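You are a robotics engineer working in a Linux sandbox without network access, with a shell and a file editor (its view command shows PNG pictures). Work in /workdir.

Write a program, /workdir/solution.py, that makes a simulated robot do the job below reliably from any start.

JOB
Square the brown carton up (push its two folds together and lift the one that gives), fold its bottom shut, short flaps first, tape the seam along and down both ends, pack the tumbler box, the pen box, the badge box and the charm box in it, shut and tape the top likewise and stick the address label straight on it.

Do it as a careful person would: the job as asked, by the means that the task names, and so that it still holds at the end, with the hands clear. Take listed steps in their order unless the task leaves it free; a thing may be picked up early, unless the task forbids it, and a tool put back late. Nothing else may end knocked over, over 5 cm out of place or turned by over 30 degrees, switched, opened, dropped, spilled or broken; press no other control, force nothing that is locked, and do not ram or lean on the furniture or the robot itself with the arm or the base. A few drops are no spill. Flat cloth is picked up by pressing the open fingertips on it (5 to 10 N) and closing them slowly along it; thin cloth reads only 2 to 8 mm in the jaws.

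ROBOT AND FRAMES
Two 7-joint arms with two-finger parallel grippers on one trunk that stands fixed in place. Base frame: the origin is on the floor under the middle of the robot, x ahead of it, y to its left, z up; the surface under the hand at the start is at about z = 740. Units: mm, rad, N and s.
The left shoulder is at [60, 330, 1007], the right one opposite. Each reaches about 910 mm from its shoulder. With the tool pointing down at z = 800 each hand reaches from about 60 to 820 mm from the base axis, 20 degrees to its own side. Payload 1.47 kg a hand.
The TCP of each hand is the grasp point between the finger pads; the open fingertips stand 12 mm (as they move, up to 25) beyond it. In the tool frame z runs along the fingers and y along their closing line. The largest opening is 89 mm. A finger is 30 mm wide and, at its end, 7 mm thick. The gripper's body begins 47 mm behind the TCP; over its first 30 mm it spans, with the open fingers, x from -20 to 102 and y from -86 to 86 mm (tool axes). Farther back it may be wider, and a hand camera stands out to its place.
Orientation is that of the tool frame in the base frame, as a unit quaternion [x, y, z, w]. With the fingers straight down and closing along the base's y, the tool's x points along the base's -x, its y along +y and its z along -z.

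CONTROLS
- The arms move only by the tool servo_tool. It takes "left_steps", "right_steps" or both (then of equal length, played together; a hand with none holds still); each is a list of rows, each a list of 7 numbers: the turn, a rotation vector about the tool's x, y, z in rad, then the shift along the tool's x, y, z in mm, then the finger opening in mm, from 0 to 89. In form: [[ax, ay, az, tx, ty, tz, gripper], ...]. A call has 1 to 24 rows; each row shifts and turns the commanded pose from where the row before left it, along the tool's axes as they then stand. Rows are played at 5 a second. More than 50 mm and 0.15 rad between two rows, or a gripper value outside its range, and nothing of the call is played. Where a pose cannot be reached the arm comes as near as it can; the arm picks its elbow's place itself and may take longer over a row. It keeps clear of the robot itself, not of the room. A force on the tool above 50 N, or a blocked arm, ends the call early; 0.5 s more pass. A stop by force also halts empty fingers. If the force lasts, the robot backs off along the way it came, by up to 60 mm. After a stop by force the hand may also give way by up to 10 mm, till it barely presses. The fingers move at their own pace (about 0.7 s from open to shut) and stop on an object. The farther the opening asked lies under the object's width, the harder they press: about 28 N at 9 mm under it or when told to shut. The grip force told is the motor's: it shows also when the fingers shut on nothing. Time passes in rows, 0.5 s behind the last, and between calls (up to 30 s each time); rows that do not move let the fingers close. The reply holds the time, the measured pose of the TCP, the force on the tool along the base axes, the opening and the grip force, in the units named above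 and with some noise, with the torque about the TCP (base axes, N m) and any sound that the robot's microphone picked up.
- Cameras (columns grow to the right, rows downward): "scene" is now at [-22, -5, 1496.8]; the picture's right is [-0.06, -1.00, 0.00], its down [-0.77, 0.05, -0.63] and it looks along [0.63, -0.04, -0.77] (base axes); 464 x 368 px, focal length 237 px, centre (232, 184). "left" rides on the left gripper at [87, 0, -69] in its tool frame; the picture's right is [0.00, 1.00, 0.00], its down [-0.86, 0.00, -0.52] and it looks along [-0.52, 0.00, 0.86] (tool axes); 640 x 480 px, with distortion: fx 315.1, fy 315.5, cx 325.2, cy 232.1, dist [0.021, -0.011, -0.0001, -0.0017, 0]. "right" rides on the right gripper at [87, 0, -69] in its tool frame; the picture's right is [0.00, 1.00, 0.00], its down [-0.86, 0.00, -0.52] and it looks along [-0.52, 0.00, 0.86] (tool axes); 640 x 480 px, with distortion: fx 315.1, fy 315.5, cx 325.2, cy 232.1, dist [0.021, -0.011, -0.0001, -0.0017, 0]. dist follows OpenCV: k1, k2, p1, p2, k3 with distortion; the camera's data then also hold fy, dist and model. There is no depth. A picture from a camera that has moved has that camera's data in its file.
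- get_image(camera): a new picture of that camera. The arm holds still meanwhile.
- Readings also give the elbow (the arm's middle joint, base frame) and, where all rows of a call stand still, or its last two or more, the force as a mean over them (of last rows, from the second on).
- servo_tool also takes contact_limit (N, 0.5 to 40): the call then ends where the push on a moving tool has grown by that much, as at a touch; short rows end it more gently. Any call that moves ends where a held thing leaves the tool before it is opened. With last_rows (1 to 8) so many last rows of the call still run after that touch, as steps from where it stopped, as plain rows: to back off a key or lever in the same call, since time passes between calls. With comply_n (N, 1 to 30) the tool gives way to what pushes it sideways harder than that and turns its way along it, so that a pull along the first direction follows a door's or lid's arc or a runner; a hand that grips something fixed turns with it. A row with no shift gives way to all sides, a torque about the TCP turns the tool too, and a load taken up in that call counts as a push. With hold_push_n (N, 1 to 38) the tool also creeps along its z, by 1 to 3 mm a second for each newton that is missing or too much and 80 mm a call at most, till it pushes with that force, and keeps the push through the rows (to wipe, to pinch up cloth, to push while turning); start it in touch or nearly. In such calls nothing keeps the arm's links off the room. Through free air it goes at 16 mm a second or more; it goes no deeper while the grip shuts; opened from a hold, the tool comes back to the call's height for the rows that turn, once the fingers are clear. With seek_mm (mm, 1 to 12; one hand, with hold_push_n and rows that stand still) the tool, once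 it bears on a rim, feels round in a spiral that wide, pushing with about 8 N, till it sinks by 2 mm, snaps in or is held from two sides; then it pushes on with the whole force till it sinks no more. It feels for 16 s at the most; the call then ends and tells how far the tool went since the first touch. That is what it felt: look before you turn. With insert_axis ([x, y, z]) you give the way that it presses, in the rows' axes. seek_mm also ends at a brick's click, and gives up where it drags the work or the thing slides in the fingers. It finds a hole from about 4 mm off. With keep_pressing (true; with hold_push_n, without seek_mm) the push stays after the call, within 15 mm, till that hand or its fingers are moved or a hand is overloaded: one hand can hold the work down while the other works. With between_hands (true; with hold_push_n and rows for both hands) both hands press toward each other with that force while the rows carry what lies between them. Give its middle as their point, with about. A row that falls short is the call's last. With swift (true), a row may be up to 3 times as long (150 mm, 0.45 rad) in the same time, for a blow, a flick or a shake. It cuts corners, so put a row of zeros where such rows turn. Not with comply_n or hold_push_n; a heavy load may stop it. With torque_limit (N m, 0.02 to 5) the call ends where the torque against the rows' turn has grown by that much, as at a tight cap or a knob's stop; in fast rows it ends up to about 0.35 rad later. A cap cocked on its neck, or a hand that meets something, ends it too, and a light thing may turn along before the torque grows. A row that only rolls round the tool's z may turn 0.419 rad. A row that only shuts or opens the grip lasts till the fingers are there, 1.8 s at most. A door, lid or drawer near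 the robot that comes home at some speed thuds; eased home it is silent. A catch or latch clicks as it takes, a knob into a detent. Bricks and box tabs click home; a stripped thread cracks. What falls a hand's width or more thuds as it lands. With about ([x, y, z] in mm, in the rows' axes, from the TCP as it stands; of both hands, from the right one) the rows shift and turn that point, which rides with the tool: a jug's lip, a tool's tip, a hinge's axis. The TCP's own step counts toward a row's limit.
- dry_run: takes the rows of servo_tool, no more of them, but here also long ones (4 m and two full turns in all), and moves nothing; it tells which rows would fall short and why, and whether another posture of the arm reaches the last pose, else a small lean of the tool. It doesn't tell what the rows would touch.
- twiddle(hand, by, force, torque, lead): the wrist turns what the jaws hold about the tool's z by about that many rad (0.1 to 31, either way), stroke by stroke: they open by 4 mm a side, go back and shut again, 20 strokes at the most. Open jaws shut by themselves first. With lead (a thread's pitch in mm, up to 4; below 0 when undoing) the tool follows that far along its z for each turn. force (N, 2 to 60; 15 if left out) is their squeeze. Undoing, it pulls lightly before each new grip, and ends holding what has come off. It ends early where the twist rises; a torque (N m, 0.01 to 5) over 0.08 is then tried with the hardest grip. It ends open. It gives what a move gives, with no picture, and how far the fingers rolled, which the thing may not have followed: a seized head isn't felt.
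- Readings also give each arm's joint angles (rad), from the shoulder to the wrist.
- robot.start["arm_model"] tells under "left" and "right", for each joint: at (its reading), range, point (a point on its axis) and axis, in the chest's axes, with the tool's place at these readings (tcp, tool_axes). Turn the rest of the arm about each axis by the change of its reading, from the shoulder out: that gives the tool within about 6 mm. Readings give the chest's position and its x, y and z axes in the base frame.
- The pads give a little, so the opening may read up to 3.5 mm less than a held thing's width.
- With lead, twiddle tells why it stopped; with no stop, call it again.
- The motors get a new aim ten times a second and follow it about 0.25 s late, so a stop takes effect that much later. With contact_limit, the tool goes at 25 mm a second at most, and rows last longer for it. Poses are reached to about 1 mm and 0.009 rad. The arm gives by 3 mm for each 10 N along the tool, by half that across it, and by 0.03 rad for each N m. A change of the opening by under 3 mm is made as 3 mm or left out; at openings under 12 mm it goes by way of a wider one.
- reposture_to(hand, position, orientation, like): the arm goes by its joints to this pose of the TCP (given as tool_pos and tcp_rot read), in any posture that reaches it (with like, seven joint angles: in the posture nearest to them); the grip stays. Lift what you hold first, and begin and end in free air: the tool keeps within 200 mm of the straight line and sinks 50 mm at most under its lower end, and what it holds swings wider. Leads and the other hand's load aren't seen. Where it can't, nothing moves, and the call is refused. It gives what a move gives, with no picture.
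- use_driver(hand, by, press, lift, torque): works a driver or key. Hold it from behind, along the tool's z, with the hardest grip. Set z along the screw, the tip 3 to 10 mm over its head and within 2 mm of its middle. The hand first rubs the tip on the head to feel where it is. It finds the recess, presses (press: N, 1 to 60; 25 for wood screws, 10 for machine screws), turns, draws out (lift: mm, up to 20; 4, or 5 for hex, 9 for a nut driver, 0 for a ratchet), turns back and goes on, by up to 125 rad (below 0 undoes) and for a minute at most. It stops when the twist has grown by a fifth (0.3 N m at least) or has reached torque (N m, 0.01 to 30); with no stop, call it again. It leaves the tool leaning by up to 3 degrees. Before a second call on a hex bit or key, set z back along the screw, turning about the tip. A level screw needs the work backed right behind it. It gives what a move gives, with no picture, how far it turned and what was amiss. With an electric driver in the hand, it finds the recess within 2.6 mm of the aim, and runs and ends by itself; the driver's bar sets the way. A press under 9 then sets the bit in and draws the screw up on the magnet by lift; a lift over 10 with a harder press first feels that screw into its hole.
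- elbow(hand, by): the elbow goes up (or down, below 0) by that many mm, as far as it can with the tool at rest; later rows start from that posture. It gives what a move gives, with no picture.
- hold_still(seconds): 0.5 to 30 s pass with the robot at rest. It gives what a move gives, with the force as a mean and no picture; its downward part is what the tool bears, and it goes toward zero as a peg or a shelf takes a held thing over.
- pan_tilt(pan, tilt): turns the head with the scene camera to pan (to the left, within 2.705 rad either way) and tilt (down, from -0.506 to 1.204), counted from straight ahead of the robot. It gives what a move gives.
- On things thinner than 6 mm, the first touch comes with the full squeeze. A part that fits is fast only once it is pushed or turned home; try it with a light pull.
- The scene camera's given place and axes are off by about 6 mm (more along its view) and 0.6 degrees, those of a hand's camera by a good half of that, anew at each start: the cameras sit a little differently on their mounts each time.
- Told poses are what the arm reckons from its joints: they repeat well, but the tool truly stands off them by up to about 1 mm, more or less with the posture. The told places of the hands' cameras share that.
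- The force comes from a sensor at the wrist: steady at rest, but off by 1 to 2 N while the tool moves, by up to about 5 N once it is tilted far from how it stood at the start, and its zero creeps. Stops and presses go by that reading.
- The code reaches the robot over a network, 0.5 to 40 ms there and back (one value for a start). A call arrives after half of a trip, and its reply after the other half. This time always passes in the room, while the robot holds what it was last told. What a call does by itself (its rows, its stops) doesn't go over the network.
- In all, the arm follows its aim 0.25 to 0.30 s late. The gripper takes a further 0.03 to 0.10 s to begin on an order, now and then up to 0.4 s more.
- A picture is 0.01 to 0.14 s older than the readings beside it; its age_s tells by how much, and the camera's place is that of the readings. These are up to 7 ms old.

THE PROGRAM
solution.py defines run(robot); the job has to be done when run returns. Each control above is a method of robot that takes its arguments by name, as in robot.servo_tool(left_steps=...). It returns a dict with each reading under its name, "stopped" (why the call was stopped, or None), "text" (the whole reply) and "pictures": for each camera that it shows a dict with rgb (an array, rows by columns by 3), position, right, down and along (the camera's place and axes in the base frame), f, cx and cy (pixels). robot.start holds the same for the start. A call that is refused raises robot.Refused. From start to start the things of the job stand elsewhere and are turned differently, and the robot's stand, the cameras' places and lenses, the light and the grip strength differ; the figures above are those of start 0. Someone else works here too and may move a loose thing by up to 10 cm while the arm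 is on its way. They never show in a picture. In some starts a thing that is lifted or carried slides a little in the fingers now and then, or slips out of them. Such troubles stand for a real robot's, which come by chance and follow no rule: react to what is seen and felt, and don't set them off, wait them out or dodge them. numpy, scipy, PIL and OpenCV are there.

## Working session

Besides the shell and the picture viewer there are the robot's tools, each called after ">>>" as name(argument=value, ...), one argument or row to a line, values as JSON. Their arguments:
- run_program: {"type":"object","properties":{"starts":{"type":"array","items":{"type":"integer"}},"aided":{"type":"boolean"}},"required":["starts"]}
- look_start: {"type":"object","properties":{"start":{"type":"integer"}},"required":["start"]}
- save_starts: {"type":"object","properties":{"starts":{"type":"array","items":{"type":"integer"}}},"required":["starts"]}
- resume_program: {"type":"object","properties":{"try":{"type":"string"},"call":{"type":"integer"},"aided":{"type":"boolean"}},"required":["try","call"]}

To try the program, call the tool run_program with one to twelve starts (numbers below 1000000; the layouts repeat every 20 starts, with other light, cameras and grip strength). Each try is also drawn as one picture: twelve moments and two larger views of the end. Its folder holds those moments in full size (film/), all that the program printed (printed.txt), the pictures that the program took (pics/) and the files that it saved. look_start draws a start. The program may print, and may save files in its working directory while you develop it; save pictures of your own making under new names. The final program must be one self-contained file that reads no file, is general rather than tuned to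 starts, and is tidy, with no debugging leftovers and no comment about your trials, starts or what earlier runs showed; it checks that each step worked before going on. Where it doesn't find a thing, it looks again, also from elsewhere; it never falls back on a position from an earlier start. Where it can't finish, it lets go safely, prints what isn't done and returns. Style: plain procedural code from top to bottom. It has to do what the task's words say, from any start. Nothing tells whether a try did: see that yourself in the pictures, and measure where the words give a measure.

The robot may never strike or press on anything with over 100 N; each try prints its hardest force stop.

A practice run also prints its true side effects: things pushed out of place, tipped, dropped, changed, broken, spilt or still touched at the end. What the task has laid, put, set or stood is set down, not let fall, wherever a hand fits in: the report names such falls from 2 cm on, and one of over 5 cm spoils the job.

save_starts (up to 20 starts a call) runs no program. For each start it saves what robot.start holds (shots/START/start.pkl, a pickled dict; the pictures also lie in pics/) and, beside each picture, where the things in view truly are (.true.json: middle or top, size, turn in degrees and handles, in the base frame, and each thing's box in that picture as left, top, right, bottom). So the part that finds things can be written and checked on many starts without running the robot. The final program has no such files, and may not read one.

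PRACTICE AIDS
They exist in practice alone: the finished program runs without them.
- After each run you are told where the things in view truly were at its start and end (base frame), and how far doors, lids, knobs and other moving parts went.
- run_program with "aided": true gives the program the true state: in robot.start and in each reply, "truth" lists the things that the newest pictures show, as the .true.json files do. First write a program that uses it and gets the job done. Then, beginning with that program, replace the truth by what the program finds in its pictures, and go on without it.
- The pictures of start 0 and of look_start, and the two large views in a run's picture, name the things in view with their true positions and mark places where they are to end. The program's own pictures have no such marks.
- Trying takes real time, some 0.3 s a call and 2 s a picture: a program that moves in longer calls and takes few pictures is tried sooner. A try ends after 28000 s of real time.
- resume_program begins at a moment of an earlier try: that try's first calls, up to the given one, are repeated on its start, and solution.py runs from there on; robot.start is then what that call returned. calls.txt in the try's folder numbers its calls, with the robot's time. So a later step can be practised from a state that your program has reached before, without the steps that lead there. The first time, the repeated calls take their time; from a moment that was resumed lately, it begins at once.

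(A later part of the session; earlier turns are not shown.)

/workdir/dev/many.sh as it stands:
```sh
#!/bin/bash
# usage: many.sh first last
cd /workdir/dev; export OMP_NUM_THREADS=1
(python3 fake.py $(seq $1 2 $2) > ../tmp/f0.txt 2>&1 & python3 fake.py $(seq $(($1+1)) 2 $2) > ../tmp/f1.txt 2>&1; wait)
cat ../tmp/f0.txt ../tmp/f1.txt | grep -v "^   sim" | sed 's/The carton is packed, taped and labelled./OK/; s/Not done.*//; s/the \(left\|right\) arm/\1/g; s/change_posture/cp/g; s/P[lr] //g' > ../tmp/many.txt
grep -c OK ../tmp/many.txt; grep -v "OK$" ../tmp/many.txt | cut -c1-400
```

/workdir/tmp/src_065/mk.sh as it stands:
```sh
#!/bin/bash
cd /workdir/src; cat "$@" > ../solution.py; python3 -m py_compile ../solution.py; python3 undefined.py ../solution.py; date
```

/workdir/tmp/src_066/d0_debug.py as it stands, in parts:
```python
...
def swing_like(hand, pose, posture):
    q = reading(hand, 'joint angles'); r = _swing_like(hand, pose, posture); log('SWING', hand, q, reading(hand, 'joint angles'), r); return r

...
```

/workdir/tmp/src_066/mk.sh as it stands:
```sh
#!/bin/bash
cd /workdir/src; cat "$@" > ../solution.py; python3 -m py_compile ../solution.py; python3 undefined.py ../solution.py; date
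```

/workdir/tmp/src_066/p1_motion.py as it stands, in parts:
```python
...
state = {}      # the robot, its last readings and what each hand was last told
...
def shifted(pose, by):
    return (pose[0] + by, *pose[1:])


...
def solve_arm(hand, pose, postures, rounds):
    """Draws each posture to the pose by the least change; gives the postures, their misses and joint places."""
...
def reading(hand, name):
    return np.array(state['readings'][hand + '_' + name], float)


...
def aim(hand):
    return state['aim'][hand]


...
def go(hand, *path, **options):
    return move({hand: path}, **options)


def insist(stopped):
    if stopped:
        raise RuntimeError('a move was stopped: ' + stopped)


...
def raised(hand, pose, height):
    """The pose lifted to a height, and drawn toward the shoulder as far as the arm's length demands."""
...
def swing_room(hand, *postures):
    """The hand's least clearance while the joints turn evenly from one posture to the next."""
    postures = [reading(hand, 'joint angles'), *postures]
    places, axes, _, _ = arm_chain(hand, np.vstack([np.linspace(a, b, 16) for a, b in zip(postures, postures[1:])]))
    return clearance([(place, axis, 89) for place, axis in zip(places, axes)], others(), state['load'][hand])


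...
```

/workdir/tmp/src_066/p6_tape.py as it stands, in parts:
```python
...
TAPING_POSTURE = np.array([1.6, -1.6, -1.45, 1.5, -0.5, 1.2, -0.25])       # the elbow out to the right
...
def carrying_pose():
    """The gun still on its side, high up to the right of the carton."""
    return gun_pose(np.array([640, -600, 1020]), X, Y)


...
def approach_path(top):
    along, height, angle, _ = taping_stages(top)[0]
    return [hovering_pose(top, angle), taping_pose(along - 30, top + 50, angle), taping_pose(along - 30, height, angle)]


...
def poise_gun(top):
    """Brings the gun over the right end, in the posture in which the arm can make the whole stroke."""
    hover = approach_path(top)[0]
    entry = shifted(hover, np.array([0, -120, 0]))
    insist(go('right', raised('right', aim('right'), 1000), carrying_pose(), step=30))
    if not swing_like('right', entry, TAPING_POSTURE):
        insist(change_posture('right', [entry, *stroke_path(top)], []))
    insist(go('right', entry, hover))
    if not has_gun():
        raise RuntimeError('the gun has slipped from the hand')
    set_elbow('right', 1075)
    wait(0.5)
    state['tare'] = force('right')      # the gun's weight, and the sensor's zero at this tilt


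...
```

```bash
cd /workdir/dev; cat > q.py <<'E'
import sys; args = sys.argv[1:]; sys.argv = sys.argv[:1]
exec(open('fake.py').read().split('FAKE = dict')[0])
_pg = poise_gun
def poise_gun(top):
    hover = approach_path(top)[0]; q0 = reading('right', 'joint angles').copy()
    print('\nwall', state['table'][1] - 1265, 'hover', hover[0].round())
    for dy in (0, 50, 100):
        q = solve_arm('right', shifted(carrying_pose(), dy * Y), q0[None], 30)[0][0]; state['readings']['right_joint angles'] = q
        print(' start', dy, 'clear %.0f' % swing_room('right', q), [[round(swing_room('right', solve_arm('right', shifted(hover, np.array([0, ey, h])), TAPING_POSTURE[None], 30)[0][0])) for h in (0, 100)] for ey in (-120, -60, 0)])
    state['readings']['right_joint angles'] = q0
    return _pg(top)
def stick_label(): pass
sys.argv += args
exec('FAKE = dict' + open('fake.py').read().split('FAKE = dict')[1])
E
OMP_NUM_THREADS=1 python3 q.py 86 3 > ../tmp/a.txt & OMP_NUM_THREADS=1 python3 q.py 28 10; wait; cat ../tmp/a.txt; grep -A8 "SWING.*False" ../runs/067_start1008/log.txt | cut -c1-200
```

```text
28: l:pen Pr Pl Pl Pl Pr 
wall -776.780674867254 hover [ 604. -358. 1188.]
 start 0 clear 124 [[18, 21], [70, 80], [119, 124]]
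 start 50 clear 99 [[20, 22], [73, 81], [99, 99]]
 start 100 clear 66 [[21, 23], [66, 66], [66, 66]]
[no room<poise_gun] [-0.7 -0.4  0.   2.5  0.9  0.6  1.8] [ 453. -566. 1021.] [18, 21, 16] Pr Pr Pl Pl l:tum r:tum Pl r:pen r:bad Pr r:cha Pr Pr Pl Pr 
wall -776.780674867254 hover [ 604. -358. 1105.]
 start 0 clear 124 [[6, 19], [56, 73], [103, 122]]
 start 50 clear 163 [[11, 21], [61, 76], [110, 126]]
 start 100 clear 146 [[14, 22], [65, 79], [114, 129]]
[no room<poise_gun] [-0.6 -0.4 -0.   2.5  0.9  0.6  1.9] [ 453. -566. 1021.] [6, 19, 21] Pr Pr The carton is packed, taped and labelled.
   sim 790 cpu 20
10: l:pen Pl Pl Pr Pr Pl Pl Pr 
wall -825.0 hover [ 584. -378. 1188.]
 start 0 clear 124 [[50, 54], [106, 113], [119, 124]]
 start 50 clear 84 [[52, 55], [84, 84], [84, 84]]
 start 100 clear 61 [[54, 56], [61, 61], [61, 61]]
Pr Pr Pl Pl l:tum Pl r:tum r:pen r:bad r:cha Pr Pl Pl Pr 
wall -825.0 hover [ 584. -378. 1105.]
 start 0 clear 172 [[42, 51], [92, 108], [119, 159]]
 start 50 clear 154 [[45, 53], [97, 110], [119, 154]]
 start 100 clear 143 [[47, 54], [100, 111], [119, 143]]
Pr Pr The carton is packed, taped and labelled.
   sim 785 cpu 19
86: l:pen Pl Pr Pl Pr Pr [travel<fold_long_flaps<persist: the right arm fell short] Pr Pl Pl Pr 
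wall -791.8687716103304 hover [ 604. -378. 1188.]
 start 0 clear 124 [[11, 13], [65, 73], [114, 124]]
 start 50 clear 84 [[14, 15], [70, 76], [84, 84]]
 start 100 clear 61 [[18, 18], [61, 61], [61, 61]]
[no room<poise_gun] [-0.9 -0.4  0.2  2.5  1.   0.6  1.8] [ 453. -566. 1021.] [10, 12, 13] Pr Pr Pl Pl l:tum Pl r:tum r:pen r:bad r:cha Pr r:cha Pl Pr Pl Pr 
wall -791.8687716103304 hover [ 604. -378. 1105.]
 start 0 clear 139 [[0, 12], [50, 67], [99, 117]]
 start 50 clear 154 [[6, 15], [56, 72], [106, 122]]
 start 100 clear 143 [[12, 19], [64, 76], [113, 128]]
[no room<poise_gun] [-0.9 -0.4  0.2  2.5  1.   0.6  1.8] [ 453. -566. 1021.] [-2, 11, 9] Pr Pr The carton is packed, taped and labelled.
   sim 852 cpu 26
3: Pr drag l:pen Pl Pl Pr Pr Pl Pr 
wall -937.0 hover [ 584. -378. 1188.]
 start 0 clear 124 [[124, 124], [124, 124], [119, 124]]
 start 50 clear 84 [[84, 84], [84, 84], [84, 84]]
 start 100 clear 61 [[61, 61], [61, 61], [61, 61]]
Pr Pr Pl l:pen l:tum Pl Pl r:tum r:pen r:bad r:cha r:cha Pl Pl Pr 
wall -937.0 hover [ 584. -378. 1105.]
 start 0 clear 179 [[130, 162], [126, 179], [119, 179]]
 start 50 clear 154 [[130, 154], [126, 154], [119, 154]]
 start 100 clear 143 [[130, 143], [126, 143], [119, 143]]
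Pr Pr The carton is packed, taped and labelled.
   sim 843 cpu 39
333 SWING right [-0.7 -0.4  0.   2.5  0.9  0.6  1.8] [-0.7 -0.4  0.   2.5  0.9  0.6  1.8] False
334 change_posture<change_posture r [ 453 -566 1052] F[ 0.9  0.1 -4.5] w22.0 g28  
341 change_posture<change_posture r [ 608 -480 1186] F[ 1.2 -0.8 -4.5] w22.0 g28  
341 POSTURE right [-0.7 -0.4  0.   2.5  0.9  0.6  1.8] [-0.3  0.5 -0.6  1.3  1.3  1.9 -0.8] 
343 poise_gun<tape_seam r [ 606 -359 1186] F[ 1.  -1.2 -4.5] w22.0 g28  
345 ELBOW right [ 148.  -356.9 1289.9] [ 327.1 -254.9 1114.9] [0.44, 1.28, -2.06, 1.69, 2.63, 2.62, -0.39]
346 == run_tape 928.5
346 == touch_right_end 928.5
349 touch_right_end<run_tape r [ 689 -501 1063] F[ 1.1 -0.4 -4.2] w22.0 g28  
--
428 SWING right [ 3.   0.3 -3.   2.2  0.4  0.4 -1.1] [ 3.   0.3 -3.   2.2  0.4  0.4 -1.1] False
443 change_posture<change_posture r [ 484 -511 1001] F[ 0.9  0.5 -4.2] w22.0 g28  
443 POSTURE right [ 3.   0.3 -3.   2.2  0.4  0.4 -1.1] [ 1.3 -1.1 -1.1  2.1  2.  -0.9  0.3] 
445 lay_gun_down<tape_seam r [ 483 -511  834] F[ 0.6  0.4 -4.2] w22.0 g28  
445 == lower right
447 lower<lay_gun_down r [ 484 -512  786] F[ 1.5 -0.7 -4.5] w22.0 g28  
450 RESUMED ['left'] stopped in row 12 (right hand): the force on the tool changed by as mu [ 0.  -0.3  2.1]
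452 lower<lay_gun_down l [ 551 -105  955] F[-0.5  0.2 22.5] w30.1  
452 lower<lay_gun_down r [ 484 -512  772] F[ 1.  -0.1 -3.4] w22.0 g28  STOP stopped in row 12 (right hand): the force on the tool changed by as much as was asked; the commanded pose now 
```

```bash
cd /workdir; python3 - <<'E'
p='src/p6_tape.py'; s=open(p).read()
def rep(a,b):
    global s
    assert s.count(a)==1,a
    s=s.replace(a,b)
rep('''    entry = shifted(hover, np.array([0, -120, 0]))
    insist(go('right', raised('right', aim('right'), 1000), carrying_pose(), step=30))
    if not swing_like('right', entry, TAPING_POSTURE):
''','''    insist(go('right', raised('right', aim('right'), 1000), carrying_pose(), step=30))
    for aside in (120, 70):     # as far from the left arm as the wall allows
        entry = shifted(hover, -aside * Y)
        if swing_like('right', entry, TAPING_POSTURE):
            break
    else:
''')
open(p,'w').write(s)
E
(dev/many.sh 120 219 > tmp/many_out.txt 2>&1 &) ; cd src; ./mk.sh p[1-8]_*.py d0_debug.py
```

```text
undefined Spy line 2041
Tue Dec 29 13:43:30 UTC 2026
```

>>> run_program(
  starts=[205,225,206,226,228,248,229,203,214,215,218,220],
  aided=true,
)

```text
start 205: the program ran to its end; ended at 1281 s after 659 calls; force stops 0; side effects: none; picture: runs/068_start205/film.png
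truly, at the start (base frame, mm): brown carton middle [455.0, -76.0, 742.0], turned -118.0 degrees; tumbler box middle [501.0, 340.0, 768.0], turned -20.0 degrees; brown carton inside top [416.0, -55.0, 828.0], turned -118.0 degrees; pen box middle [405.0, 222.0, 752.0], turned 21.0 degrees; badge box middle [619.0, 63.0, 755.0], turned 91.0 degrees; charm box middle [675.0, 208.0, 752.0], turned -177.0 degrees; address label middle [571.0, 189.0, 830.0], turned -78.0 degrees; label block middle [571.0, 189.0, 785.0], turned -78.0 degrees; brown carton front bottom flap middle [372.0, -32.0, 742.0], turned to 0.0 degrees (shut 90.0, open 0.0); brown carton left bottom flap middle [392.0, -3.0, 749.0], turned to 0.0 degrees (shut 90.0, open 0.0); brown carton back bottom flap middle [291.0, -181.0, 752.0], turned to 0.0 degrees (shut 90.0, open 0.0); brown carton left wall middle [471.0, -45.0, 749.0], turned to 2.0 degrees (shut 90.0, open 0.0); brown carton back wall middle [374.0, -226.0, 752.0], turned to 178.0 degrees (shut 90.0, open 0.0); brown carton left top flap middle [551.0, -88.0, 749.0], turned to 0.0 degrees (shut 90.0, open 0.0); brown carton front top flap middle [537.0, -121.0, 742.0], turned to 0.0 degrees (shut 90.0, open 0.0); brown carton back top flap middle [457.0, -270.0, 752.0], turned to 0.0 degrees (shut 90.0, open 0.0)
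truly, at the end (base frame, mm): brown carton middle [553.0, -121.0, 792.0], turned -60.0 degrees; address label middle [512.0, -144.0, 845.0], turned -150.0 degrees; blue tape gun middle [485.0, -435.0, 769.0], turned 35.0 degrees; label block middle [571.0, 189.0, 785.0], turned -78.0 degrees; brown carton back wall middle [403.0, -210.0, 792.0], turned to 90.6 degrees (shut 90.0, open 0.0); brown carton back top flap middle [441.0, -188.0, 843.0], turned to 90.1 degrees (shut 90.0, open 0.0)
truly, parts that move: brown carton front bottom flap turns from 90 (shut) to 0 (open) degrees: 0 at the start, 0 to 90.3 on the way, 90 at the end; brown carton left bottom flap turns from 90 (shut) to 0 (open) degrees: 0 at the start, 0 to 110.7 on the way, 89.7 at the end; brown carton back bottom flap turns from 90 (shut) to 0 (open) degrees: 0 at the start, 0 to 90.3 on the way, 90 at the end; brown carton left wall turns from 90 (shut) to 0 (open) degrees: 2 at the start, 2 to 131.2 on the way, 89.4 at the end; brown carton back wall turns from 90 (shut) to 0 (open) degrees: 178 at the start, 48.8 to 178 on the way, 90.6 at the end; brown carton left top flap turns from 90 (shut) to 0 (open) degrees: 0 at the start, 0 to 103.3 on the way, 90 at the end; brown carton front top flap turns from 90 (shut) to 0 (open) degrees: 0 at the start, -0.4 to 90.3 on the way, 90.2 at the end; brown carton back top flap turns from 90 (shut) to 0 (open) degrees: 0 at the start, 0 to 90.3 on the way, 90.1 at the end
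The carton is packed, taped and labelled.

start 225: the program ran to its end; ended at 1143 s after 581 calls; force stops 0; side effects: none; picture: runs/068_start225/film.png
truly, at the start (base frame, mm): tumbler box middle [501.0, 340.0, 768.0], turned -20.0 degrees; brown carton inside top [416.0, -55.0, 828.0], turned -118.0 degrees; pen box middle [405.0, 222.0, 752.0], turned 21.0 degrees; badge box middle [619.0, 63.0, 755.0], turned 91.0 degrees; charm box middle [675.0, 208.0, 752.0], turned -177.0 degrees; address label middle [571.0, 189.0, 830.0], turned -78.0 degrees; brown carton left wall middle [471.0, -46.0, 749.0], turned to 2.0 degrees (shut 90.0, open 0.0); brown carton left top flap middle [551.0, -88.0, 749.0], turned to 0.0 degrees (shut 90.0, open 0.0); brown carton front top flap middle [537.0, -121.0, 742.0], turned to 0.0 degrees (shut 90.0, open 0.0); brown carton left bottom flap middle [392.0, -3.0, 749.0], turned to 0.0 degrees (shut 90.0, open 0.0); brown carton front bottom flap middle [372.0, -32.0, 742.0], turned to 0.0 degrees (shut 90.0, open 0.0); brown carton back wall middle [374.0, -226.0, 752.0], turned to 178.0 degrees (shut 90.0, open 0.0); brown carton back top flap middle [457.0, -271.0, 752.0], turned to 0.0 degrees (shut 90.0, open 0.0); brown carton back bottom flap middle [291.0, -181.0, 752.0], turned to 0.0 degrees (shut 90.0, open 0.0); leaflet middle [763.0, -148.0, 873.0], turned -90.0 degrees; label block middle [571.0, 189.0, 785.0], turned -78.0 degrees
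truly, at the end (base frame, mm): brown carton middle [559.0, -143.0, 792.0], turned -60.0 degrees; address label middle [521.0, -160.0, 845.0], turned -150.0 degrees; blue tape gun middle [483.0, -440.0, 769.0], turned 34.0 degrees; brown carton back wall middle [408.0, -230.0, 792.0], turned to 90.2 degrees (shut 90.0, open 0.0); brown carton back top flap middle [446.0, -208.0, 843.0], turned to 90.1 degrees (shut 90.0, open 0.0); label block middle [571.0, 189.0, 785.0], turned -78.0 degrees
truly, parts that move: brown carton left wall turns from 90 (shut) to 0 (open) degrees: 2 at the start, 2 to 130.6 on the way, 89.8 at the end; brown carton left top flap turns from 90 (shut) to 0 (open) degrees: 0 at the start, 0 to 103.3 on the way, 89.9 at the end; brown carton front top flap turns from 90 (shut) to 0 (open) degrees: 0 at the start, -0.6 to 90.3 on the way, 90.2 at the end; brown carton left bottom flap turns from 90 (shut) to 0 (open) degrees: 0 at the start, 0 to 106.9 on the way, 89.7 at the end; brown carton front bottom flap turns from 90 (shut) to 0 (open) degrees: 0 at the start, 0 to 90.3 on the way, 90 at the end; brown carton back wall turns from 90 (shut) to 0 (open) degrees: 178 at the start, 49.4 to 178 on the way, 90.2 at the end; brown carton back top flap turns from 90 (shut) to 0 (open) degrees: 0 at the start, 0 to 90.3 on the way, 90.1 at the end; brown carton back bottom flap turns from 90 (shut) to 0 (open) degrees: 0 at the start, 0 to 90.3 on the way, 90 at the end
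The carton is packed, taped and labelled.

start 206: the program ran to its end; ended at 1317 s after 665 calls; force stops 0; side effects: none; picture: runs/068_start206/film.png
truly, at the start (base frame, mm): brown carton middle [601.0, -47.0, 742.0], turned -101.0 degrees; tumbler box middle [744.0, 351.0, 768.0], turned 173.0 degrees; brown carton inside top [558.0, -39.0, 828.0], turned -101.0 degrees; pen box middle [644.0, 120.0, 752.0], turned -2.0 degrees; badge box middle [557.0, 224.0, 755.0], turned 156.0 degrees; charm box middle [797.0, 14.0, 752.0], turned -64.0 degrees; address label middle [732.0, 224.0, 830.0], turned -92.0 degrees; brown carton back bottom flap middle [477.0, -196.0, 752.0], turned to 0.0 degrees (shut 90.0, open 0.0); brown carton right bottom flap middle [475.0, -231.0, 745.0], turned to -0.0 degrees (shut 90.0, open 0.0); brown carton back wall middle [570.0, -214.0, 752.0], turned to 178.0 degrees (shut 90.0, open 0.0); brown carton front bottom flap middle [509.0, -29.0, 742.0], turned to 0.0 degrees (shut 90.0, open 0.0); brown carton left bottom flap middle [520.0, 4.0, 749.0], turned to 0.0 degrees (shut 90.0, open 0.0); brown carton back top flap middle [662.0, -232.0, 752.0], turned to 0.0 degrees (shut 90.0, open 0.0); brown carton left wall middle [608.0, -13.0, 749.0], turned to 2.0 degrees (shut 90.0, open 0.0); brown carton front top flap middle [694.0, -65.0, 742.0], turned to 0.0 degrees (shut 90.0, open 0.0); brown carton left top flap middle [696.0, -29.0, 749.0], turned to 0.0 degrees (shut 90.0, open 0.0)
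truly, at the end (base frame, mm): brown carton middle [591.0, -191.0, 792.0], turned -60.0 degrees; address label middle [549.0, -208.0, 845.0], turned -150.0 degrees; brown carton back wall middle [441.0, -278.0, 792.0], turned to 90.5 degrees (shut 90.0, open 0.0); brown carton back top flap middle [479.0, -257.0, 843.0], turned to 90.1 degrees (shut 90.0, open 0.0); blue tape gun middle [610.0, -500.0, 769.0], turned -12.0 degrees
truly, parts that move: brown carton back bottom flap turns from 90 (shut) to 0 (open) degrees: 0 at the start, 0 to 90.3 on the way, 90 at the end; brown carton right bottom flap turns from 90 (shut) to 0 (open) degrees: -0 at the start, -0 to 107 on the way, 89.7 at the end; brown carton back wall turns from 90 (shut) to 0 (open) degrees: 178 at the start, 49.4 to 178 on the way, 90.5 at the end; brown carton front bottom flap turns from 90 (shut) to 0 (open) degrees: 0 at the start, 0 to 90.3 on the way, 90 at the end; brown carton left bottom flap turns from 90 (shut) to 0 (open) degrees: 0 at the start, 0 to 106 on the way, 89.7 at the end; brown carton back top flap turns from 90 (shut) to 0 (open) degrees: 0 at the start, -0.1 to 90.3 on the way, 90.1 at the end; brown carton left wall turns from 90 (shut) to 0 (open) degrees: 2 at the start, 2 to 130.6 on the way, 89.5 at the end; brown carton front top flap turns from 90 (shut) to 0 (open) degrees: 0 at the start, -0.7 to 90.3 on the way, 90.2 at the end
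A stroke of tape was broken off: a move was stopped: the right arm fell short.
The carton is packed, taped and labelled.

start 226: the program ran to its end; ended at 1133 s after 593 calls; force stops 0; side effects: none; picture: runs/068_start226/film.png
truly, at the start (base frame, mm): brown carton middle [601.0, -47.0, 742.0], turned -101.0 degrees; tumbler box middle [744.0, 351.0, 768.0], turned 173.0 degrees; brown carton inside top [558.0, -39.0, 828.0], turned -101.0 degrees; pen box middle [644.0, 120.0, 752.0], turned -2.0 degrees; badge box middle [557.0, 224.0, 755.0], turned 156.0 degrees; charm box middle [797.0, 14.0, 752.0], turned -64.0 degrees; address label middle [732.0, 224.0, 830.0], turned -92.0 degrees; brown carton back bottom flap middle [477.0, -196.0, 752.0], turned to 0.0 degrees (shut 90.0, open 0.0); brown carton back wall middle [570.0, -214.0, 752.0], turned to 178.0 degrees (shut 90.0, open 0.0); label block middle [732.0, 224.0, 785.0], turned -92.0 degrees; brown carton front bottom flap middle [509.0, -29.0, 742.0], turned to 0.0 degrees (shut 90.0, open 0.0); brown carton left bottom flap middle [520.0, 4.0, 749.0], turned to 0.0 degrees (shut 90.0, open 0.0); brown carton left wall middle [608.0, -13.0, 749.0], turned to 2.0 degrees (shut 90.0, open 0.0); brown carton back top flap middle [662.0, -232.0, 752.0], turned to 0.0 degrees (shut 90.0, open 0.0); brown carton front top flap middle [694.0, -65.0, 742.0], turned to 0.0 degrees (shut 90.0, open 0.0); brown carton left top flap middle [696.0, -29.0, 749.0], turned to 0.0 degrees (shut 90.0, open 0.0)
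truly, at the end (base frame, mm): brown carton middle [589.0, -189.0, 792.0], turned -61.0 degrees; address label middle [541.0, -205.0, 845.0], turned -149.0 degrees; brown carton back wall middle [437.0, -273.0, 792.0], turned to 90.4 degrees (shut 90.0, open 0.0); brown carton back top flap middle [475.0, -253.0, 843.0], turned to 90.1 degrees (shut 90.0, open 0.0); blue tape gun middle [607.0, -501.0, 769.0], turned -12.0 degrees
truly, parts that move: brown carton back bottom flap turns from 90 (shut) to 0 (open) degrees: 0 at the start, 0 to 90.3 on the way, 90 at the end; brown carton back wall turns from 90 (shut) to 0 (open) degrees: 178 at the start, 48.6 to 178 on the way, 90.4 at the end; brown carton front bottom flap turns from 90 (shut) to 0 (open) degrees: 0 at the start, 0 to 90.3 on the way, 90 at the end; brown carton left bottom flap turns from 90 (shut) to 0 (open) degrees: 0 at the start, 0 to 105.8 on the way, 89.7 at the end; brown carton left wall turns from 90 (shut) to 0 (open) degrees: 2 at the start, 2 to 131.4 on the way, 89.6 at the end; brown carton back top flap turns from 90 (shut) to 0 (open) degrees: 0 at the start, 0 to 90.3 on the way, 90.1 at the end; brown carton front top flap turns from 90 (shut) to 0 (open) degrees: 0 at the start, 0 to 90.3 on the way, 90.2 at the end; brown carton left top flap turns from 90 (shut) to 0 (open) degrees: 0 at the start, 0 to 105.7 on the way, 89.9 at the end
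The carton is packed, taped and labelled.

start 228: the program ran to its end; ended at 1081 s after 551 calls; force stops 0; side effects: none; picture: runs/068_start228/film.png
truly, at the start (base frame, mm): brown carton middle [490.0, -60.0, 742.0], turned -90.0 degrees; tumbler box middle [546.0, 298.0, 768.0], turned -22.0 degrees; brown carton inside top [445.0, -60.0, 828.0], turned -90.0 degrees; pen box middle [431.0, 122.0, 752.0], turned -11.0 degrees; badge box middle [584.0, 157.0, 755.0], turned -105.0 degrees; charm box middle [384.0, 250.0, 752.0], turned 167.0 degrees; address label middle [700.0, 175.0, 830.0], turned -90.0 degrees; brown carton left bottom flap middle [400.0, -25.0, 749.0], turned to 0.0 degrees (shut 90.0, open 0.0); brown carton front bottom flap middle [396.0, -60.0, 742.0], turned to 0.0 degrees (shut 90.0, open 0.0); brown carton left wall middle [490.0, -25.0, 749.0], turned to 2.0 degrees (shut 90.0, open 0.0); brown carton back bottom flap middle [396.0, -230.0, 752.0], turned to 0.0 degrees (shut 90.0, open 0.0); brown carton back wall middle [490.0, -230.0, 752.0], turned to 178.0 degrees (shut 90.0, open 0.0); brown carton left top flap middle [580.0, -25.0, 749.0], turned to 0.0 degrees (shut 90.0, open 0.0); brown carton front top flap middle [584.0, -60.0, 742.0], turned to 0.0 degrees (shut 90.0, open 0.0); brown carton back top flap middle [584.0, -230.0, 752.0], turned to 0.0 degrees (shut 90.0, open 0.0); label block middle [700.0, 175.0, 785.0], turned -90.0 degrees
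truly, at the end (base frame, mm): brown carton middle [585.0, -172.0, 792.0], turned -60.0 degrees; address label middle [542.0, -192.0, 845.0], turned -150.0 degrees; blue tape gun middle [531.0, -491.0, 769.0], turned 11.0 degrees; brown carton back wall middle [435.0, -259.0, 792.0], turned to 90.3 degrees (shut 90.0, open 0.0); brown carton back top flap middle [472.0, -238.0, 843.0], turned to 90.1 degrees (shut 90.0, open 0.0)
truly, parts that move: brown carton left bottom flap turns from 90 (shut) to 0 (open) degrees: 0 at the start, 0 to 106.9 on the way, 89.7 at the end; brown carton front bottom flap turns from 90 (shut) to 0 (open) degrees: 0 at the start, 0 to 90.3 on the way, 90 at the end; brown carton left wall turns from 90 (shut) to 0 (open) degrees: 2 at the start, 2 to 130.5 on the way, 89.7 at the end; brown carton back bottom flap turns from 90 (shut) to 0 (open) degrees: 0 at the start, 0 to 90.3 on the way, 90 at the end; brown carton back wall turns from 90 (shut) to 0 (open) degrees: 178 at the start, 49.5 to 178 on the way, 90.3 at the end; brown carton left top flap turns from 90 (shut) to 0 (open) degrees: 0 at the start, 0 to 105.6 on the way, 89.9 at the end; brown carton front top flap turns from 90 (shut) to 0 (open) degrees: 0 at the start, -0.4 to 90.3 on the way, 90.2 at the end; brown carton back top flap turns from 90 (shut) to 0 (open) degrees: 0 at the start, 0 to 90.3 on the way, 90.1 at the end
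The carton is packed, taped and labelled.

start 248: the program ran to its end; ended at 812 s after 390 calls; force stops 0; side effects: none; picture: runs/068_start248/film.png
truly, at the start (base frame, mm): brown carton middle [490.0, -60.0, 742.0], turned -90.0 degrees; tumbler box middle [546.0, 298.0, 768.0], turned -22.0 degrees; brown carton inside top [445.0, -60.0, 828.0], turned -90.0 degrees; pen box middle [431.0, 122.0, 752.0], turned -11.0 degrees; badge box middle [584.0, 157.0, 755.0], turned -105.0 degrees; charm box middle [384.0, 250.0, 752.0], turned 167.0 degrees; address label middle [700.0, 175.0, 830.0], turned -90.0 degrees; brown carton left bottom flap middle [400.0, -25.0, 749.0], turned to 0.0 degrees (shut 90.0, open 0.0); brown carton front bottom flap middle [396.0, -60.0, 742.0], turned to 0.0 degrees (shut 90.0, open 0.0); brown carton left wall middle [490.0, -25.0, 749.0], turned to 2.0 degrees (shut 90.0, open 0.0); brown carton back bottom flap middle [396.0, -230.0, 752.0], turned to 0.0 degrees (shut 90.0, open 0.0); label block middle [700.0, 175.0, 785.0], turned -90.0 degrees; brown carton back wall middle [490.0, -230.0, 752.0], turned to 178.0 degrees (shut 90.0, open 0.0); brown carton left top flap middle [580.0, -25.0, 749.0], turned to 0.0 degrees (shut 90.0, open 0.0); brown carton front top flap middle [584.0, -60.0, 742.0], turned to 0.0 degrees (shut 90.0, open 0.0); brown carton back top flap middle [584.0, -230.0, 752.0], turned to 0.0 degrees (shut 90.0, open 0.0)
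truly, at the end (base frame, mm): brown carton middle [588.0, -169.0, 792.0], turned -61.0 degrees; tumbler box middle [554.0, 298.0, 768.0], turned -21.0 degrees; pen box middle [385.0, 101.0, 752.0], turned -2.0 degrees; badge box middle [584.0, 157.0, 755.0], turned -105.0 degrees; charm box middle [384.0, 250.0, 752.0], turned 167.0 degrees; address label middle [700.0, 175.0, 830.0], turned -90.0 degrees; blue tape gun middle [538.0, -491.0, 769.0], turned 10.0 degrees; brown carton back top flap middle [437.0, -254.0, 886.0], turned to 1.5 degrees (shut 90.0, open 0.0); brown carton right top flap middle [571.0, -318.0, 882.0], turned to 0.0 degrees (shut 90.0, open 0.0); brown carton back wall middle [436.0, -254.0, 792.0], turned to 90.4 degrees (shut 90.0, open 0.0); brown carton right wall middle [571.0, -318.0, 792.0], turned to 89.6 degrees (shut 90.0, open 0.0)
truly, parts that move: brown carton left bottom flap turns from 90 (shut) to 0 (open) degrees: 0 at the start, 0 to 106.7 on the way, 89.9 at the end; brown carton front bottom flap turns from 90 (shut) to 0 (open) degrees: 0 at the start, 0 to 90.3 on the way, 90.2 at the end; brown carton left wall turns from 90 (shut) to 0 (open) degrees: 2 at the start, 2 to 131 on the way, 89.6 at the end; brown carton back bottom flap turns from 90 (shut) to 0 (open) degrees: 0 at the start, 0 to 90.3 on the way, 90.2 at the end; brown carton back wall turns from 90 (shut) to 0 (open) degrees: 178 at the start, 49 to 178 on the way, 90.4 at the end; brown carton left top flap turns from 90 (shut) to 0 (open) degrees: 0 at the start, 0 to 0 on the way, -0 at the end; brown carton front top flap turns from 90 (shut) to 0 (open) degrees: 0 at the start, 0 to 1.4 on the way, 0 at the end; brown carton back top flap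 turns from 90 (shut) to 0 (open) degrees: 0 at the start, 0 to 2.3 on the way, 1.5 at the end
Stopped: the tumbler box could not be packed. Not done: packing the boxes, folding the top, taping the top, sticking the label on.

start 229: the program ran to its end; ended at 1067 s after 540 calls; force stops 0; side effects: none; picture: runs/068_start229/film.png
truly, at the start (base frame, mm): tumbler box middle [494.0, 191.0, 768.0], turned -116.0 degrees; brown carton inside top [443.0, -260.0, 828.0], turned -76.0 degrees; pen box middle [476.0, -6.0, 752.0], turned -110.0 degrees; badge box middle [366.0, 119.0, 755.0], turned 61.0 degrees; charm box middle [777.0, 31.0, 752.0], turned -15.0 degrees; address label middle [643.0, 30.0, 830.0], turned -97.0 degrees; brown carton left bottom flap middle [390.0, -237.0, 749.0], turned to 0.0 degrees (shut 90.0, open 0.0); brown carton front bottom flap middle [395.0, -272.0, 742.0], turned to 0.0 degrees (shut 90.0, open 0.0); brown carton left wall middle [477.0, -214.0, 749.0], turned to 2.0 degrees (shut 90.0, open 0.0); brown carton back bottom flap middle [437.0, -436.0, 752.0], turned to 0.0 degrees (shut 90.0, open 0.0); brown carton left top flap middle [564.0, -192.0, 749.0], turned to 0.0 degrees (shut 90.0, open 0.0); brown carton front top flap middle [577.0, -225.0, 742.0], turned to 0.0 degrees (shut 90.0, open 0.0); brown carton back wall middle [528.0, -413.0, 752.0], turned to 178.0 degrees (shut 90.0, open 0.0); brown carton back top flap middle [619.0, -390.0, 752.0], turned to 0.0 degrees (shut 90.0, open 0.0)
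truly, at the end (base frame, mm): brown carton middle [577.0, -201.0, 792.0], turned -61.0 degrees; address label middle [532.0, -220.0, 845.0], turned -151.0 degrees; blue tape gun middle [533.0, -658.0, 769.0], turned -6.0 degrees; brown carton back wall middle [426.0, -286.0, 792.0], turned to 90.7 degrees (shut 90.0, open 0.0); brown carton back top flap middle [464.0, -265.0, 843.0], turned to 90.1 degrees (shut 90.0, open 0.0); brown carton front top flap middle [540.0, -222.0, 843.0], turned to 90.2 degrees (shut 90.0, open 0.0)
truly, parts that move: brown carton left bottom flap turns from 90 (shut) to 0 (open) degrees: 0 at the start, 0 to 106.9 on the way, 89.7 at the end; brown carton front bottom flap turns from 90 (shut) to 0 (open) degrees: 0 at the start, 0 to 90.3 on the way, 90 at the end; brown carton left wall turns from 90 (shut) to 0 (open) degrees: 2 at the start, 2 to 131.1 on the way, 89.3 at the end; brown carton back bottom flap turns from 90 (shut) to 0 (open) degrees: 0 at the start, 0 to 90.3 on the way, 90 at the end; brown carton left top flap turns from 90 (shut) to 0 (open) degrees: 0 at the start, 0 to 104.9 on the way, 89.9 at the end; brown carton front top flap turns from 90 (shut) to 0 (open) degrees: 0 at the start, -1 to 90.3 on the way, 90.2 at the end; brown carton back wall turns from 90 (shut) to 0 (open) degrees: 178 at the start, 48.9 to 178 on the way, 90.7 at the end; brown carton back top flap turns from 90 (shut) to 0 (open) degrees: 0 at the start, 0 to 90.3 on the way, 90.1 at the end
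The carton is packed, taped and labelled.

start 203: the program ran to its end; ended at 1473 s after 719 calls; force stops 0; side effects: none; picture: runs/068_start203/film.png
truly, at the start (base frame, mm): brown carton middle [521.0, -339.0, 742.0], turned -9.0 degrees; tumbler box middle [607.0, 193.0, 768.0], turned 175.0 degrees; brown carton inside top [514.0, -383.0, 828.0], turned -9.0 degrees; pen box middle [525.0, -36.0, 752.0], turned -20.0 degrees; badge box middle [538.0, 88.0, 755.0], turned 104.0 degrees; charm box middle [678.0, -153.0, 752.0], turned -145.0 degrees; address label middle [705.0, 17.0, 830.0], turned -108.0 degrees; label block middle [705.0, 17.0, 785.0], turned -108.0 degrees; brown carton left wall middle [486.0, -334.0, 749.0], turned to 2.0 degrees (shut 90.0, open 0.0); brown carton left bottom flap middle [472.0, -423.0, 749.0], turned to 0.0 degrees (shut 90.0, open 0.0); brown carton front bottom flap middle [506.0, -432.0, 742.0], turned to 0.0 degrees (shut 90.0, open 0.0); brown carton left top flap middle [500.0, -245.0, 749.0], turned to 0.0 degrees (shut 90.0, open 0.0); brown carton front top flap middle [536.0, -247.0, 742.0], turned to 0.0 degrees (shut 90.0, open 0.0); brown carton back wall middle [689.0, -366.0, 752.0], turned to 178.0 degrees (shut 90.0, open 0.0); brown carton back bottom flap middle [674.0, -459.0, 752.0], turned to 0.0 degrees (shut 90.0, open 0.0); brown carton back top flap middle [703.0, -273.0, 752.0], turned to 0.0 degrees (shut 90.0, open 0.0)
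truly, at the end (base frame, mm): brown carton middle [575.0, -192.0, 792.0], turned -60.0 degrees; address label middle [529.0, -212.0, 845.0], turned -150.0 degrees; brown carton back wall middle [425.0, -279.0, 792.0], turned to 90.2 degrees (shut 90.0, open 0.0); brown carton back top flap middle [463.0, -258.0, 843.0], turned to 90.1 degrees (shut 90.0, open 0.0)
truly, parts that move: brown carton left wall turns from 90 (shut) to 0 (open) degrees: 2 at the start, 2 to 130.8 on the way, 89.8 at the end; brown carton left bottom flap turns from 90 (shut) to 0 (open) degrees: 0 at the start, 0 to 107.9 on the way, 89.7 at the end; brown carton front bottom flap turns from 90 (shut) to 0 (open) degrees: 0 at the start, 0 to 90.3 on the way, 90 at the end; brown carton left top flap turns from 90 (shut) to 0 (open) degrees: 0 at the start, 0 to 105.2 on the way, 89.9 at the end; brown carton front top flap turns from 90 (shut) to 0 (open) degrees: 0 at the start, -0.1 to 90.3 on the way, 90.2 at the end; brown carton back wall turns from 90 (shut) to 0 (open) degrees: 178 at the start, 49.2 to 178 on the way, 90.2 at the end; brown carton back bottom flap turns from 90 (shut) to 0 (open) degrees: 0 at the start, 0 to 90.3 on the way, 90 at the end; brown carton back top flap turns from 90 (shut) to 0 (open) degrees: 0 at the start, 0 to 90.3 on the way, 90.1 at the end
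A stroke of tape was broken off: no tape comes off the roll.
A stroke of tape was broken off: no tape comes off the roll.
The carton is packed, taped and labelled.

start 214: the program ran to its end; ended at 1155 s after 590 calls; force stops 0; side effects: none; picture: runs/068_start214/film.png
truly, at the start (base frame, mm): brown carton middle [606.0, -194.0, 742.0], turned -78.0 degrees; tumbler box middle [556.0, 203.0, 768.0], turned -163.0 degrees; brown carton inside top [562.0, -203.0, 828.0], turned -78.0 degrees; pen box middle [615.0, 22.0, 752.0], turned -1.0 degrees; badge box middle [474.0, 50.0, 755.0], turned 110.0 degrees; charm box middle [748.0, 191.0, 752.0], turned -9.0 degrees; address label middle [800.0, 75.0, 830.0], turned -90.0 degrees; brown carton left bottom flap middle [510.0, -178.0, 749.0], turned to 0.0 degrees (shut 90.0, open 0.0); brown carton front bottom flap middle [514.0, -214.0, 742.0], turned to 0.0 degrees (shut 90.0, open 0.0); brown carton back bottom flap middle [549.0, -380.0, 752.0], turned to 0.0 degrees (shut 90.0, open 0.0); brown carton left wall middle [599.0, -160.0, 749.0], turned to 2.0 degrees (shut 90.0, open 0.0); brown carton back wall middle [641.0, -361.0, 752.0], turned to 178.0 degrees (shut 90.0, open 0.0); brown carton left top flap middle [687.0, -141.0, 749.0], turned to 0.0 degrees (shut 90.0, open 0.0); brown carton front top flap middle [698.0, -175.0, 742.0], turned to 0.0 degrees (shut 90.0, open 0.0)
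truly, at the end (base frame, mm): brown carton middle [594.0, -182.0, 792.0], turned -61.0 degrees; address label middle [551.0, -197.0, 845.0], turned -151.0 degrees; brown carton back wall middle [442.0, -266.0, 792.0], turned to 90.4 degrees (shut 90.0, open 0.0); brown carton back top flap middle [480.0, -245.0, 843.0], turned to 90.1 degrees (shut 90.0, open 0.0); blue tape gun middle [628.0, -591.0, 769.0], turned 10.0 degrees
truly, parts that move: brown carton left bottom flap turns from 90 (shut) to 0 (open) degrees: 0 at the start, 0 to 104 on the way, 89.7 at the end; brown carton front bottom flap turns from 90 (shut) to 0 (open) degrees: 0 at the start, -0.1 to 90.3 on the way, 90 at the end; brown carton back bottom flap turns from 90 (shut) to 0 (open) degrees: 0 at the start, 0 to 90.3 on the way, 90 at the end; brown carton left wall turns from 90 (shut) to 0 (open) degrees: 2 at the start, 2 to 130.4 on the way, 89.6 at the end; brown carton back wall turns from 90 (shut) to 0 (open) degrees: 178 at the start, 49.6 to 178 on the way, 90.4 at the end; brown carton left top flap turns from 90 (shut) to 0 (open) degrees: 0 at the start, 0 to 106.7 on the way, 89.9 at the end; brown carton front top flap turns from 90 (shut) to 0 (open) degrees: 0 at the start, -0.2 to 90.3 on the way, 90.2 at the end; brown carton back top flap turns from 90 (shut) to 0 (open) degrees: 0 at the start, 0 to 90.3 on the way, 90.1 at the end
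The carton is packed, taped and labelled.

start 215: the program ran to its end; ended at 1047 s after 529 calls; force stops 0; side effects: none; picture: runs/068_start215/film.png
truly, at the start (base frame, mm): brown carton middle [440.0, -110.0, 742.0], turned -90.0 degrees; tumbler box middle [503.0, 305.0, 768.0], turned 122.0 degrees; brown carton inside top [395.0, -110.0, 828.0], turned -90.0 degrees; pen box middle [465.0, 72.0, 752.0], turned -1.0 degrees; badge box middle [363.0, 142.0, 755.0], turned 26.0 degrees; charm box middle [518.0, 150.0, 752.0], turned 2.0 degrees; address label middle [650.0, 125.0, 830.0], turned -90.0 degrees; brown carton back wall middle [440.0, -280.0, 752.0], turned to 178.0 degrees (shut 90.0, open 0.0); brown carton back bottom flap middle [346.0, -280.0, 752.0], turned to 0.0 degrees (shut 90.0, open 0.0); brown carton left wall middle [440.0, -75.0, 749.0], turned to 2.0 degrees (shut 90.0, open 0.0); brown carton front bottom flap middle [346.0, -110.0, 742.0], turned to 0.0 degrees (shut 90.0, open 0.0); brown carton back top flap middle [534.0, -280.0, 752.0], turned to 0.0 degrees (shut 90.0, open 0.0); brown carton left bottom flap middle [350.0, -75.0, 749.0], turned to 0.0 degrees (shut 90.0, open 0.0); brown carton front top flap middle [534.0, -110.0, 742.0], turned to 0.0 degrees (shut 90.0, open 0.0); brown carton left top flap middle [530.0, -75.0, 749.0], turned to 0.0 degrees (shut 90.0, open 0.0); label block middle [650.0, 125.0, 785.0], turned -90.0 degrees
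truly, at the end (base frame, mm): brown carton middle [573.0, -188.0, 792.0], turned -60.0 degrees; address label middle [532.0, -206.0, 845.0], turned -150.0 degrees; blue tape gun middle [482.0, -540.0, 769.0], turned 10.0 degrees; brown carton back wall middle [423.0, -277.0, 792.0], turned to 90.3 degrees (shut 90.0, open 0.0); brown carton back top flap middle [461.0, -255.0, 843.0], turned to 90.1 degrees (shut 90.0, open 0.0)
truly, parts that move: brown carton back wall turns from 90 (shut) to 0 (open) degrees: 178 at the start, 49 to 178 on the way, 90.3 at the end; brown carton back bottom flap turns from 90 (shut) to 0 (open) degrees: 0 at the start, 0 to 90.3 on the way, 90 at the end; brown carton left wall turns from 90 (shut) to 0 (open) degrees: 2 at the start, 2 to 131 on the way, 89.7 at the end; brown carton front bottom flap turns from 90 (shut) to 0 (open) degrees: 0 at the start, 0 to 90.3 on the way, 90 at the end; brown carton back top flap turns from 90 (shut) to 0 (open) degrees: 0 at the start, 0 to 90.3 on the way, 90.1 at the end; brown carton left bottom flap turns from 90 (shut) to 0 (open) degrees: 0 at the start, 0 to 106.3 on the way, 89.7 at the end; brown carton front top flap turns from 90 (shut) to 0 (open) degrees: 0 at the start, -0.1 to 90.3 on the way, 90.2 at the end; brown carton left top flap turns from 90 (shut) to 0 (open) degrees: 0 at the start, 0 to 104.9 on the way, 89.9 at the end
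The carton is packed, taped and labelled.

start 218: the program ran to its end; ended at 1229 s after 629 calls; force stops 0; side effects: none; picture: runs/068_start218/film.png
truly, at the start (base frame, mm): brown carton middle [601.0, -108.0, 742.0], turned -68.0 degrees; tumbler box middle [532.0, 254.0, 768.0], turned 177.0 degrees; brown carton inside top [560.0, -125.0, 828.0], turned -68.0 degrees; pen box middle [529.0, 57.0, 752.0], turned 1.0 degrees; badge box middle [779.0, 246.0, 755.0], turned -36.0 degrees; charm box middle [590.0, 148.0, 752.0], turned -179.0 degrees; address label middle [856.0, 118.0, 830.0], turned -93.0 degrees; brown carton left bottom flap middle [505.0, -109.0, 749.0], turned to 0.0 degrees (shut 90.0, open 0.0); brown carton front bottom flap middle [514.0, -143.0, 742.0], turned to 0.0 degrees (shut 90.0, open 0.0); brown carton back bottom flap middle [577.0, -301.0, 752.0], turned to 0.0 degrees (shut 90.0, open 0.0); brown carton left wall middle [588.0, -75.0, 749.0], turned to 2.0 degrees (shut 90.0, open 0.0); brown carton back wall middle [664.0, -266.0, 752.0], turned to 178.0 degrees (shut 90.0, open 0.0); brown carton left top flap middle [672.0, -42.0, 749.0], turned to 0.0 degrees (shut 90.0, open 0.0); brown carton front top flap middle [689.0, -73.0, 742.0], turned to 0.0 degrees (shut 90.0, open 0.0)
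truly, at the end (base frame, mm): brown carton middle [594.0, -153.0, 792.0], turned -60.0 degrees; address label middle [542.0, -173.0, 845.0], turned -150.0 degrees; brown carton back wall middle [444.0, -240.0, 792.0], turned to 90.3 degrees (shut 90.0, open 0.0); brown carton back top flap middle [482.0, -219.0, 843.0], turned to 90.1 degrees (shut 90.0, open 0.0)
truly, parts that move: brown carton left bottom flap turns from 90 (shut) to 0 (open) degrees: 0 at the start, 0 to 104.4 on the way, 89.7 at the end; brown carton front bottom flap turns from 90 (shut) to 0 (open) degrees: 0 at the start, 0 to 90.3 on the way, 90 at the end; brown carton back bottom flap turns from 90 (shut) to 0 (open) degrees: 0 at the start, 0 to 90.3 on the way, 90 at the end; brown carton left wall turns from 90 (shut) to 0 (open) degrees: 2 at the start, 2 to 131.1 on the way, 89.7 at the end; brown carton back wall turns from 90 (shut) to 0 (open) degrees: 178 at the start, 48.9 to 178 on the way, 90.3 at the end; brown carton left top flap turns from 90 (shut) to 0 (open) degrees: 0 at the start, 0 to 103.8 on the way, 89.9 at the end; brown carton front top flap turns from 90 (shut) to 0 (open) degrees: 0 at the start, -0.4 to 90.3 on the way, 90.2 at the end; brown carton back top flap turns from 90 (shut) to 0 (open) degrees: 0 at the start, 0 to 90.3 on the way, 90.1 at the end
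A stroke of tape was broken off: a move was stopped: stopped in row 6 (right hand): the held thing left the tool; the commanded pose is now the measured one.
The carton is packed, taped and labelled.

start 220: the program ran to its end; ended at 1112 s after 568 calls; force stops 0; side effects: none; picture: runs/068_start220/film.png
truly, at the start (base frame, mm): brown carton middle [440.0, -160.0, 742.0], turned -90.0 degrees; tumbler box middle [538.0, 242.0, 768.0], turned -148.0 degrees; brown carton inside top [395.0, -160.0, 828.0], turned -90.0 degrees; pen box middle [388.0, 87.0, 752.0], turned -77.0 degrees; badge box middle [618.0, -77.0, 755.0], turned 21.0 degrees; charm box middle [511.0, 8.0, 752.0], turned 122.0 degrees; address label middle [650.0, 75.0, 830.0], turned -90.0 degrees; brown carton back top flap middle [534.0, -330.0, 752.0], turned to 0.0 degrees (shut 90.0, open 0.0); brown carton back wall middle [440.0, -330.0, 752.0], turned to 178.0 degrees (shut 90.0, open 0.0); brown carton front top flap middle [534.0, -160.0, 742.0], turned to 0.0 degrees (shut 90.0, open 0.0); leaflet middle [829.0, -245.0, 873.0], turned -90.0 degrees; brown carton left top flap middle [530.0, -125.0, 749.0], turned to 0.0 degrees (shut 90.0, open 0.0); brown carton back bottom flap middle [346.0, -330.0, 752.0], turned to 0.0 degrees (shut 90.0, open 0.0); blue tape gun middle [474.0, -591.0, 769.0], turned 10.0 degrees; brown carton left wall middle [440.0, -125.0, 749.0], turned to 2.0 degrees (shut 90.0, open 0.0); brown carton front bottom flap middle [346.0, -160.0, 742.0], turned to 0.0 degrees (shut 90.0, open 0.0)
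truly, at the end (base frame, mm): brown carton middle [577.0, -188.0, 792.0], turned -60.0 degrees; address label middle [529.0, -212.0, 845.0], turned -150.0 degrees; blue tape gun middle [479.0, -591.0, 769.0], turned 10.0 degrees; brown carton back wall middle [427.0, -274.0, 792.0], turned to 90.3 degrees (shut 90.0, open 0.0); brown carton back top flap middle [464.0, -253.0, 843.0], turned to 90.1 degrees (shut 90.0, open 0.0)
truly, parts that move: brown carton back top flap turns from 90 (shut) to 0 (open) degrees: 0 at the start, 0 to 90.3 on the way, 90.1 at the end; brown carton back wall turns from 90 (shut) to 0 (open) degrees: 178 at the start, 47.2 to 178 on the way, 90.3 at the end; brown carton front top flap turns from 90 (shut) to 0 (open) degrees: 0 at the start, -0.9 to 90.3 on the way, 90.2 at the end; brown carton left top flap turns from 90 (shut) to 0 (open) degrees: 0 at the start, 0 to 104.8 on the way, 89.9 at the end; brown carton back bottom flap turns from 90 (shut) to 0 (open) degrees: 0 at the start, 0 to 90.3 on the way, 90 at the end; brown carton left wall turns from 90 (shut) to 0 (open) degrees: 2 at the start, 2 to 132.8 on the way, 89.7 at the end; brown carton front bottom flap turns from 90 (shut) to 0 (open) degrees: 0 at the start, -0.1 to 90.3 on the way, 90 at the end; brown carton right wall turns from 90 (shut) to 0 (open) degrees: 2 at the start, 2 to 91.7 on the way, 89.7 at the end
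The carton is packed, taped and labelled.
```

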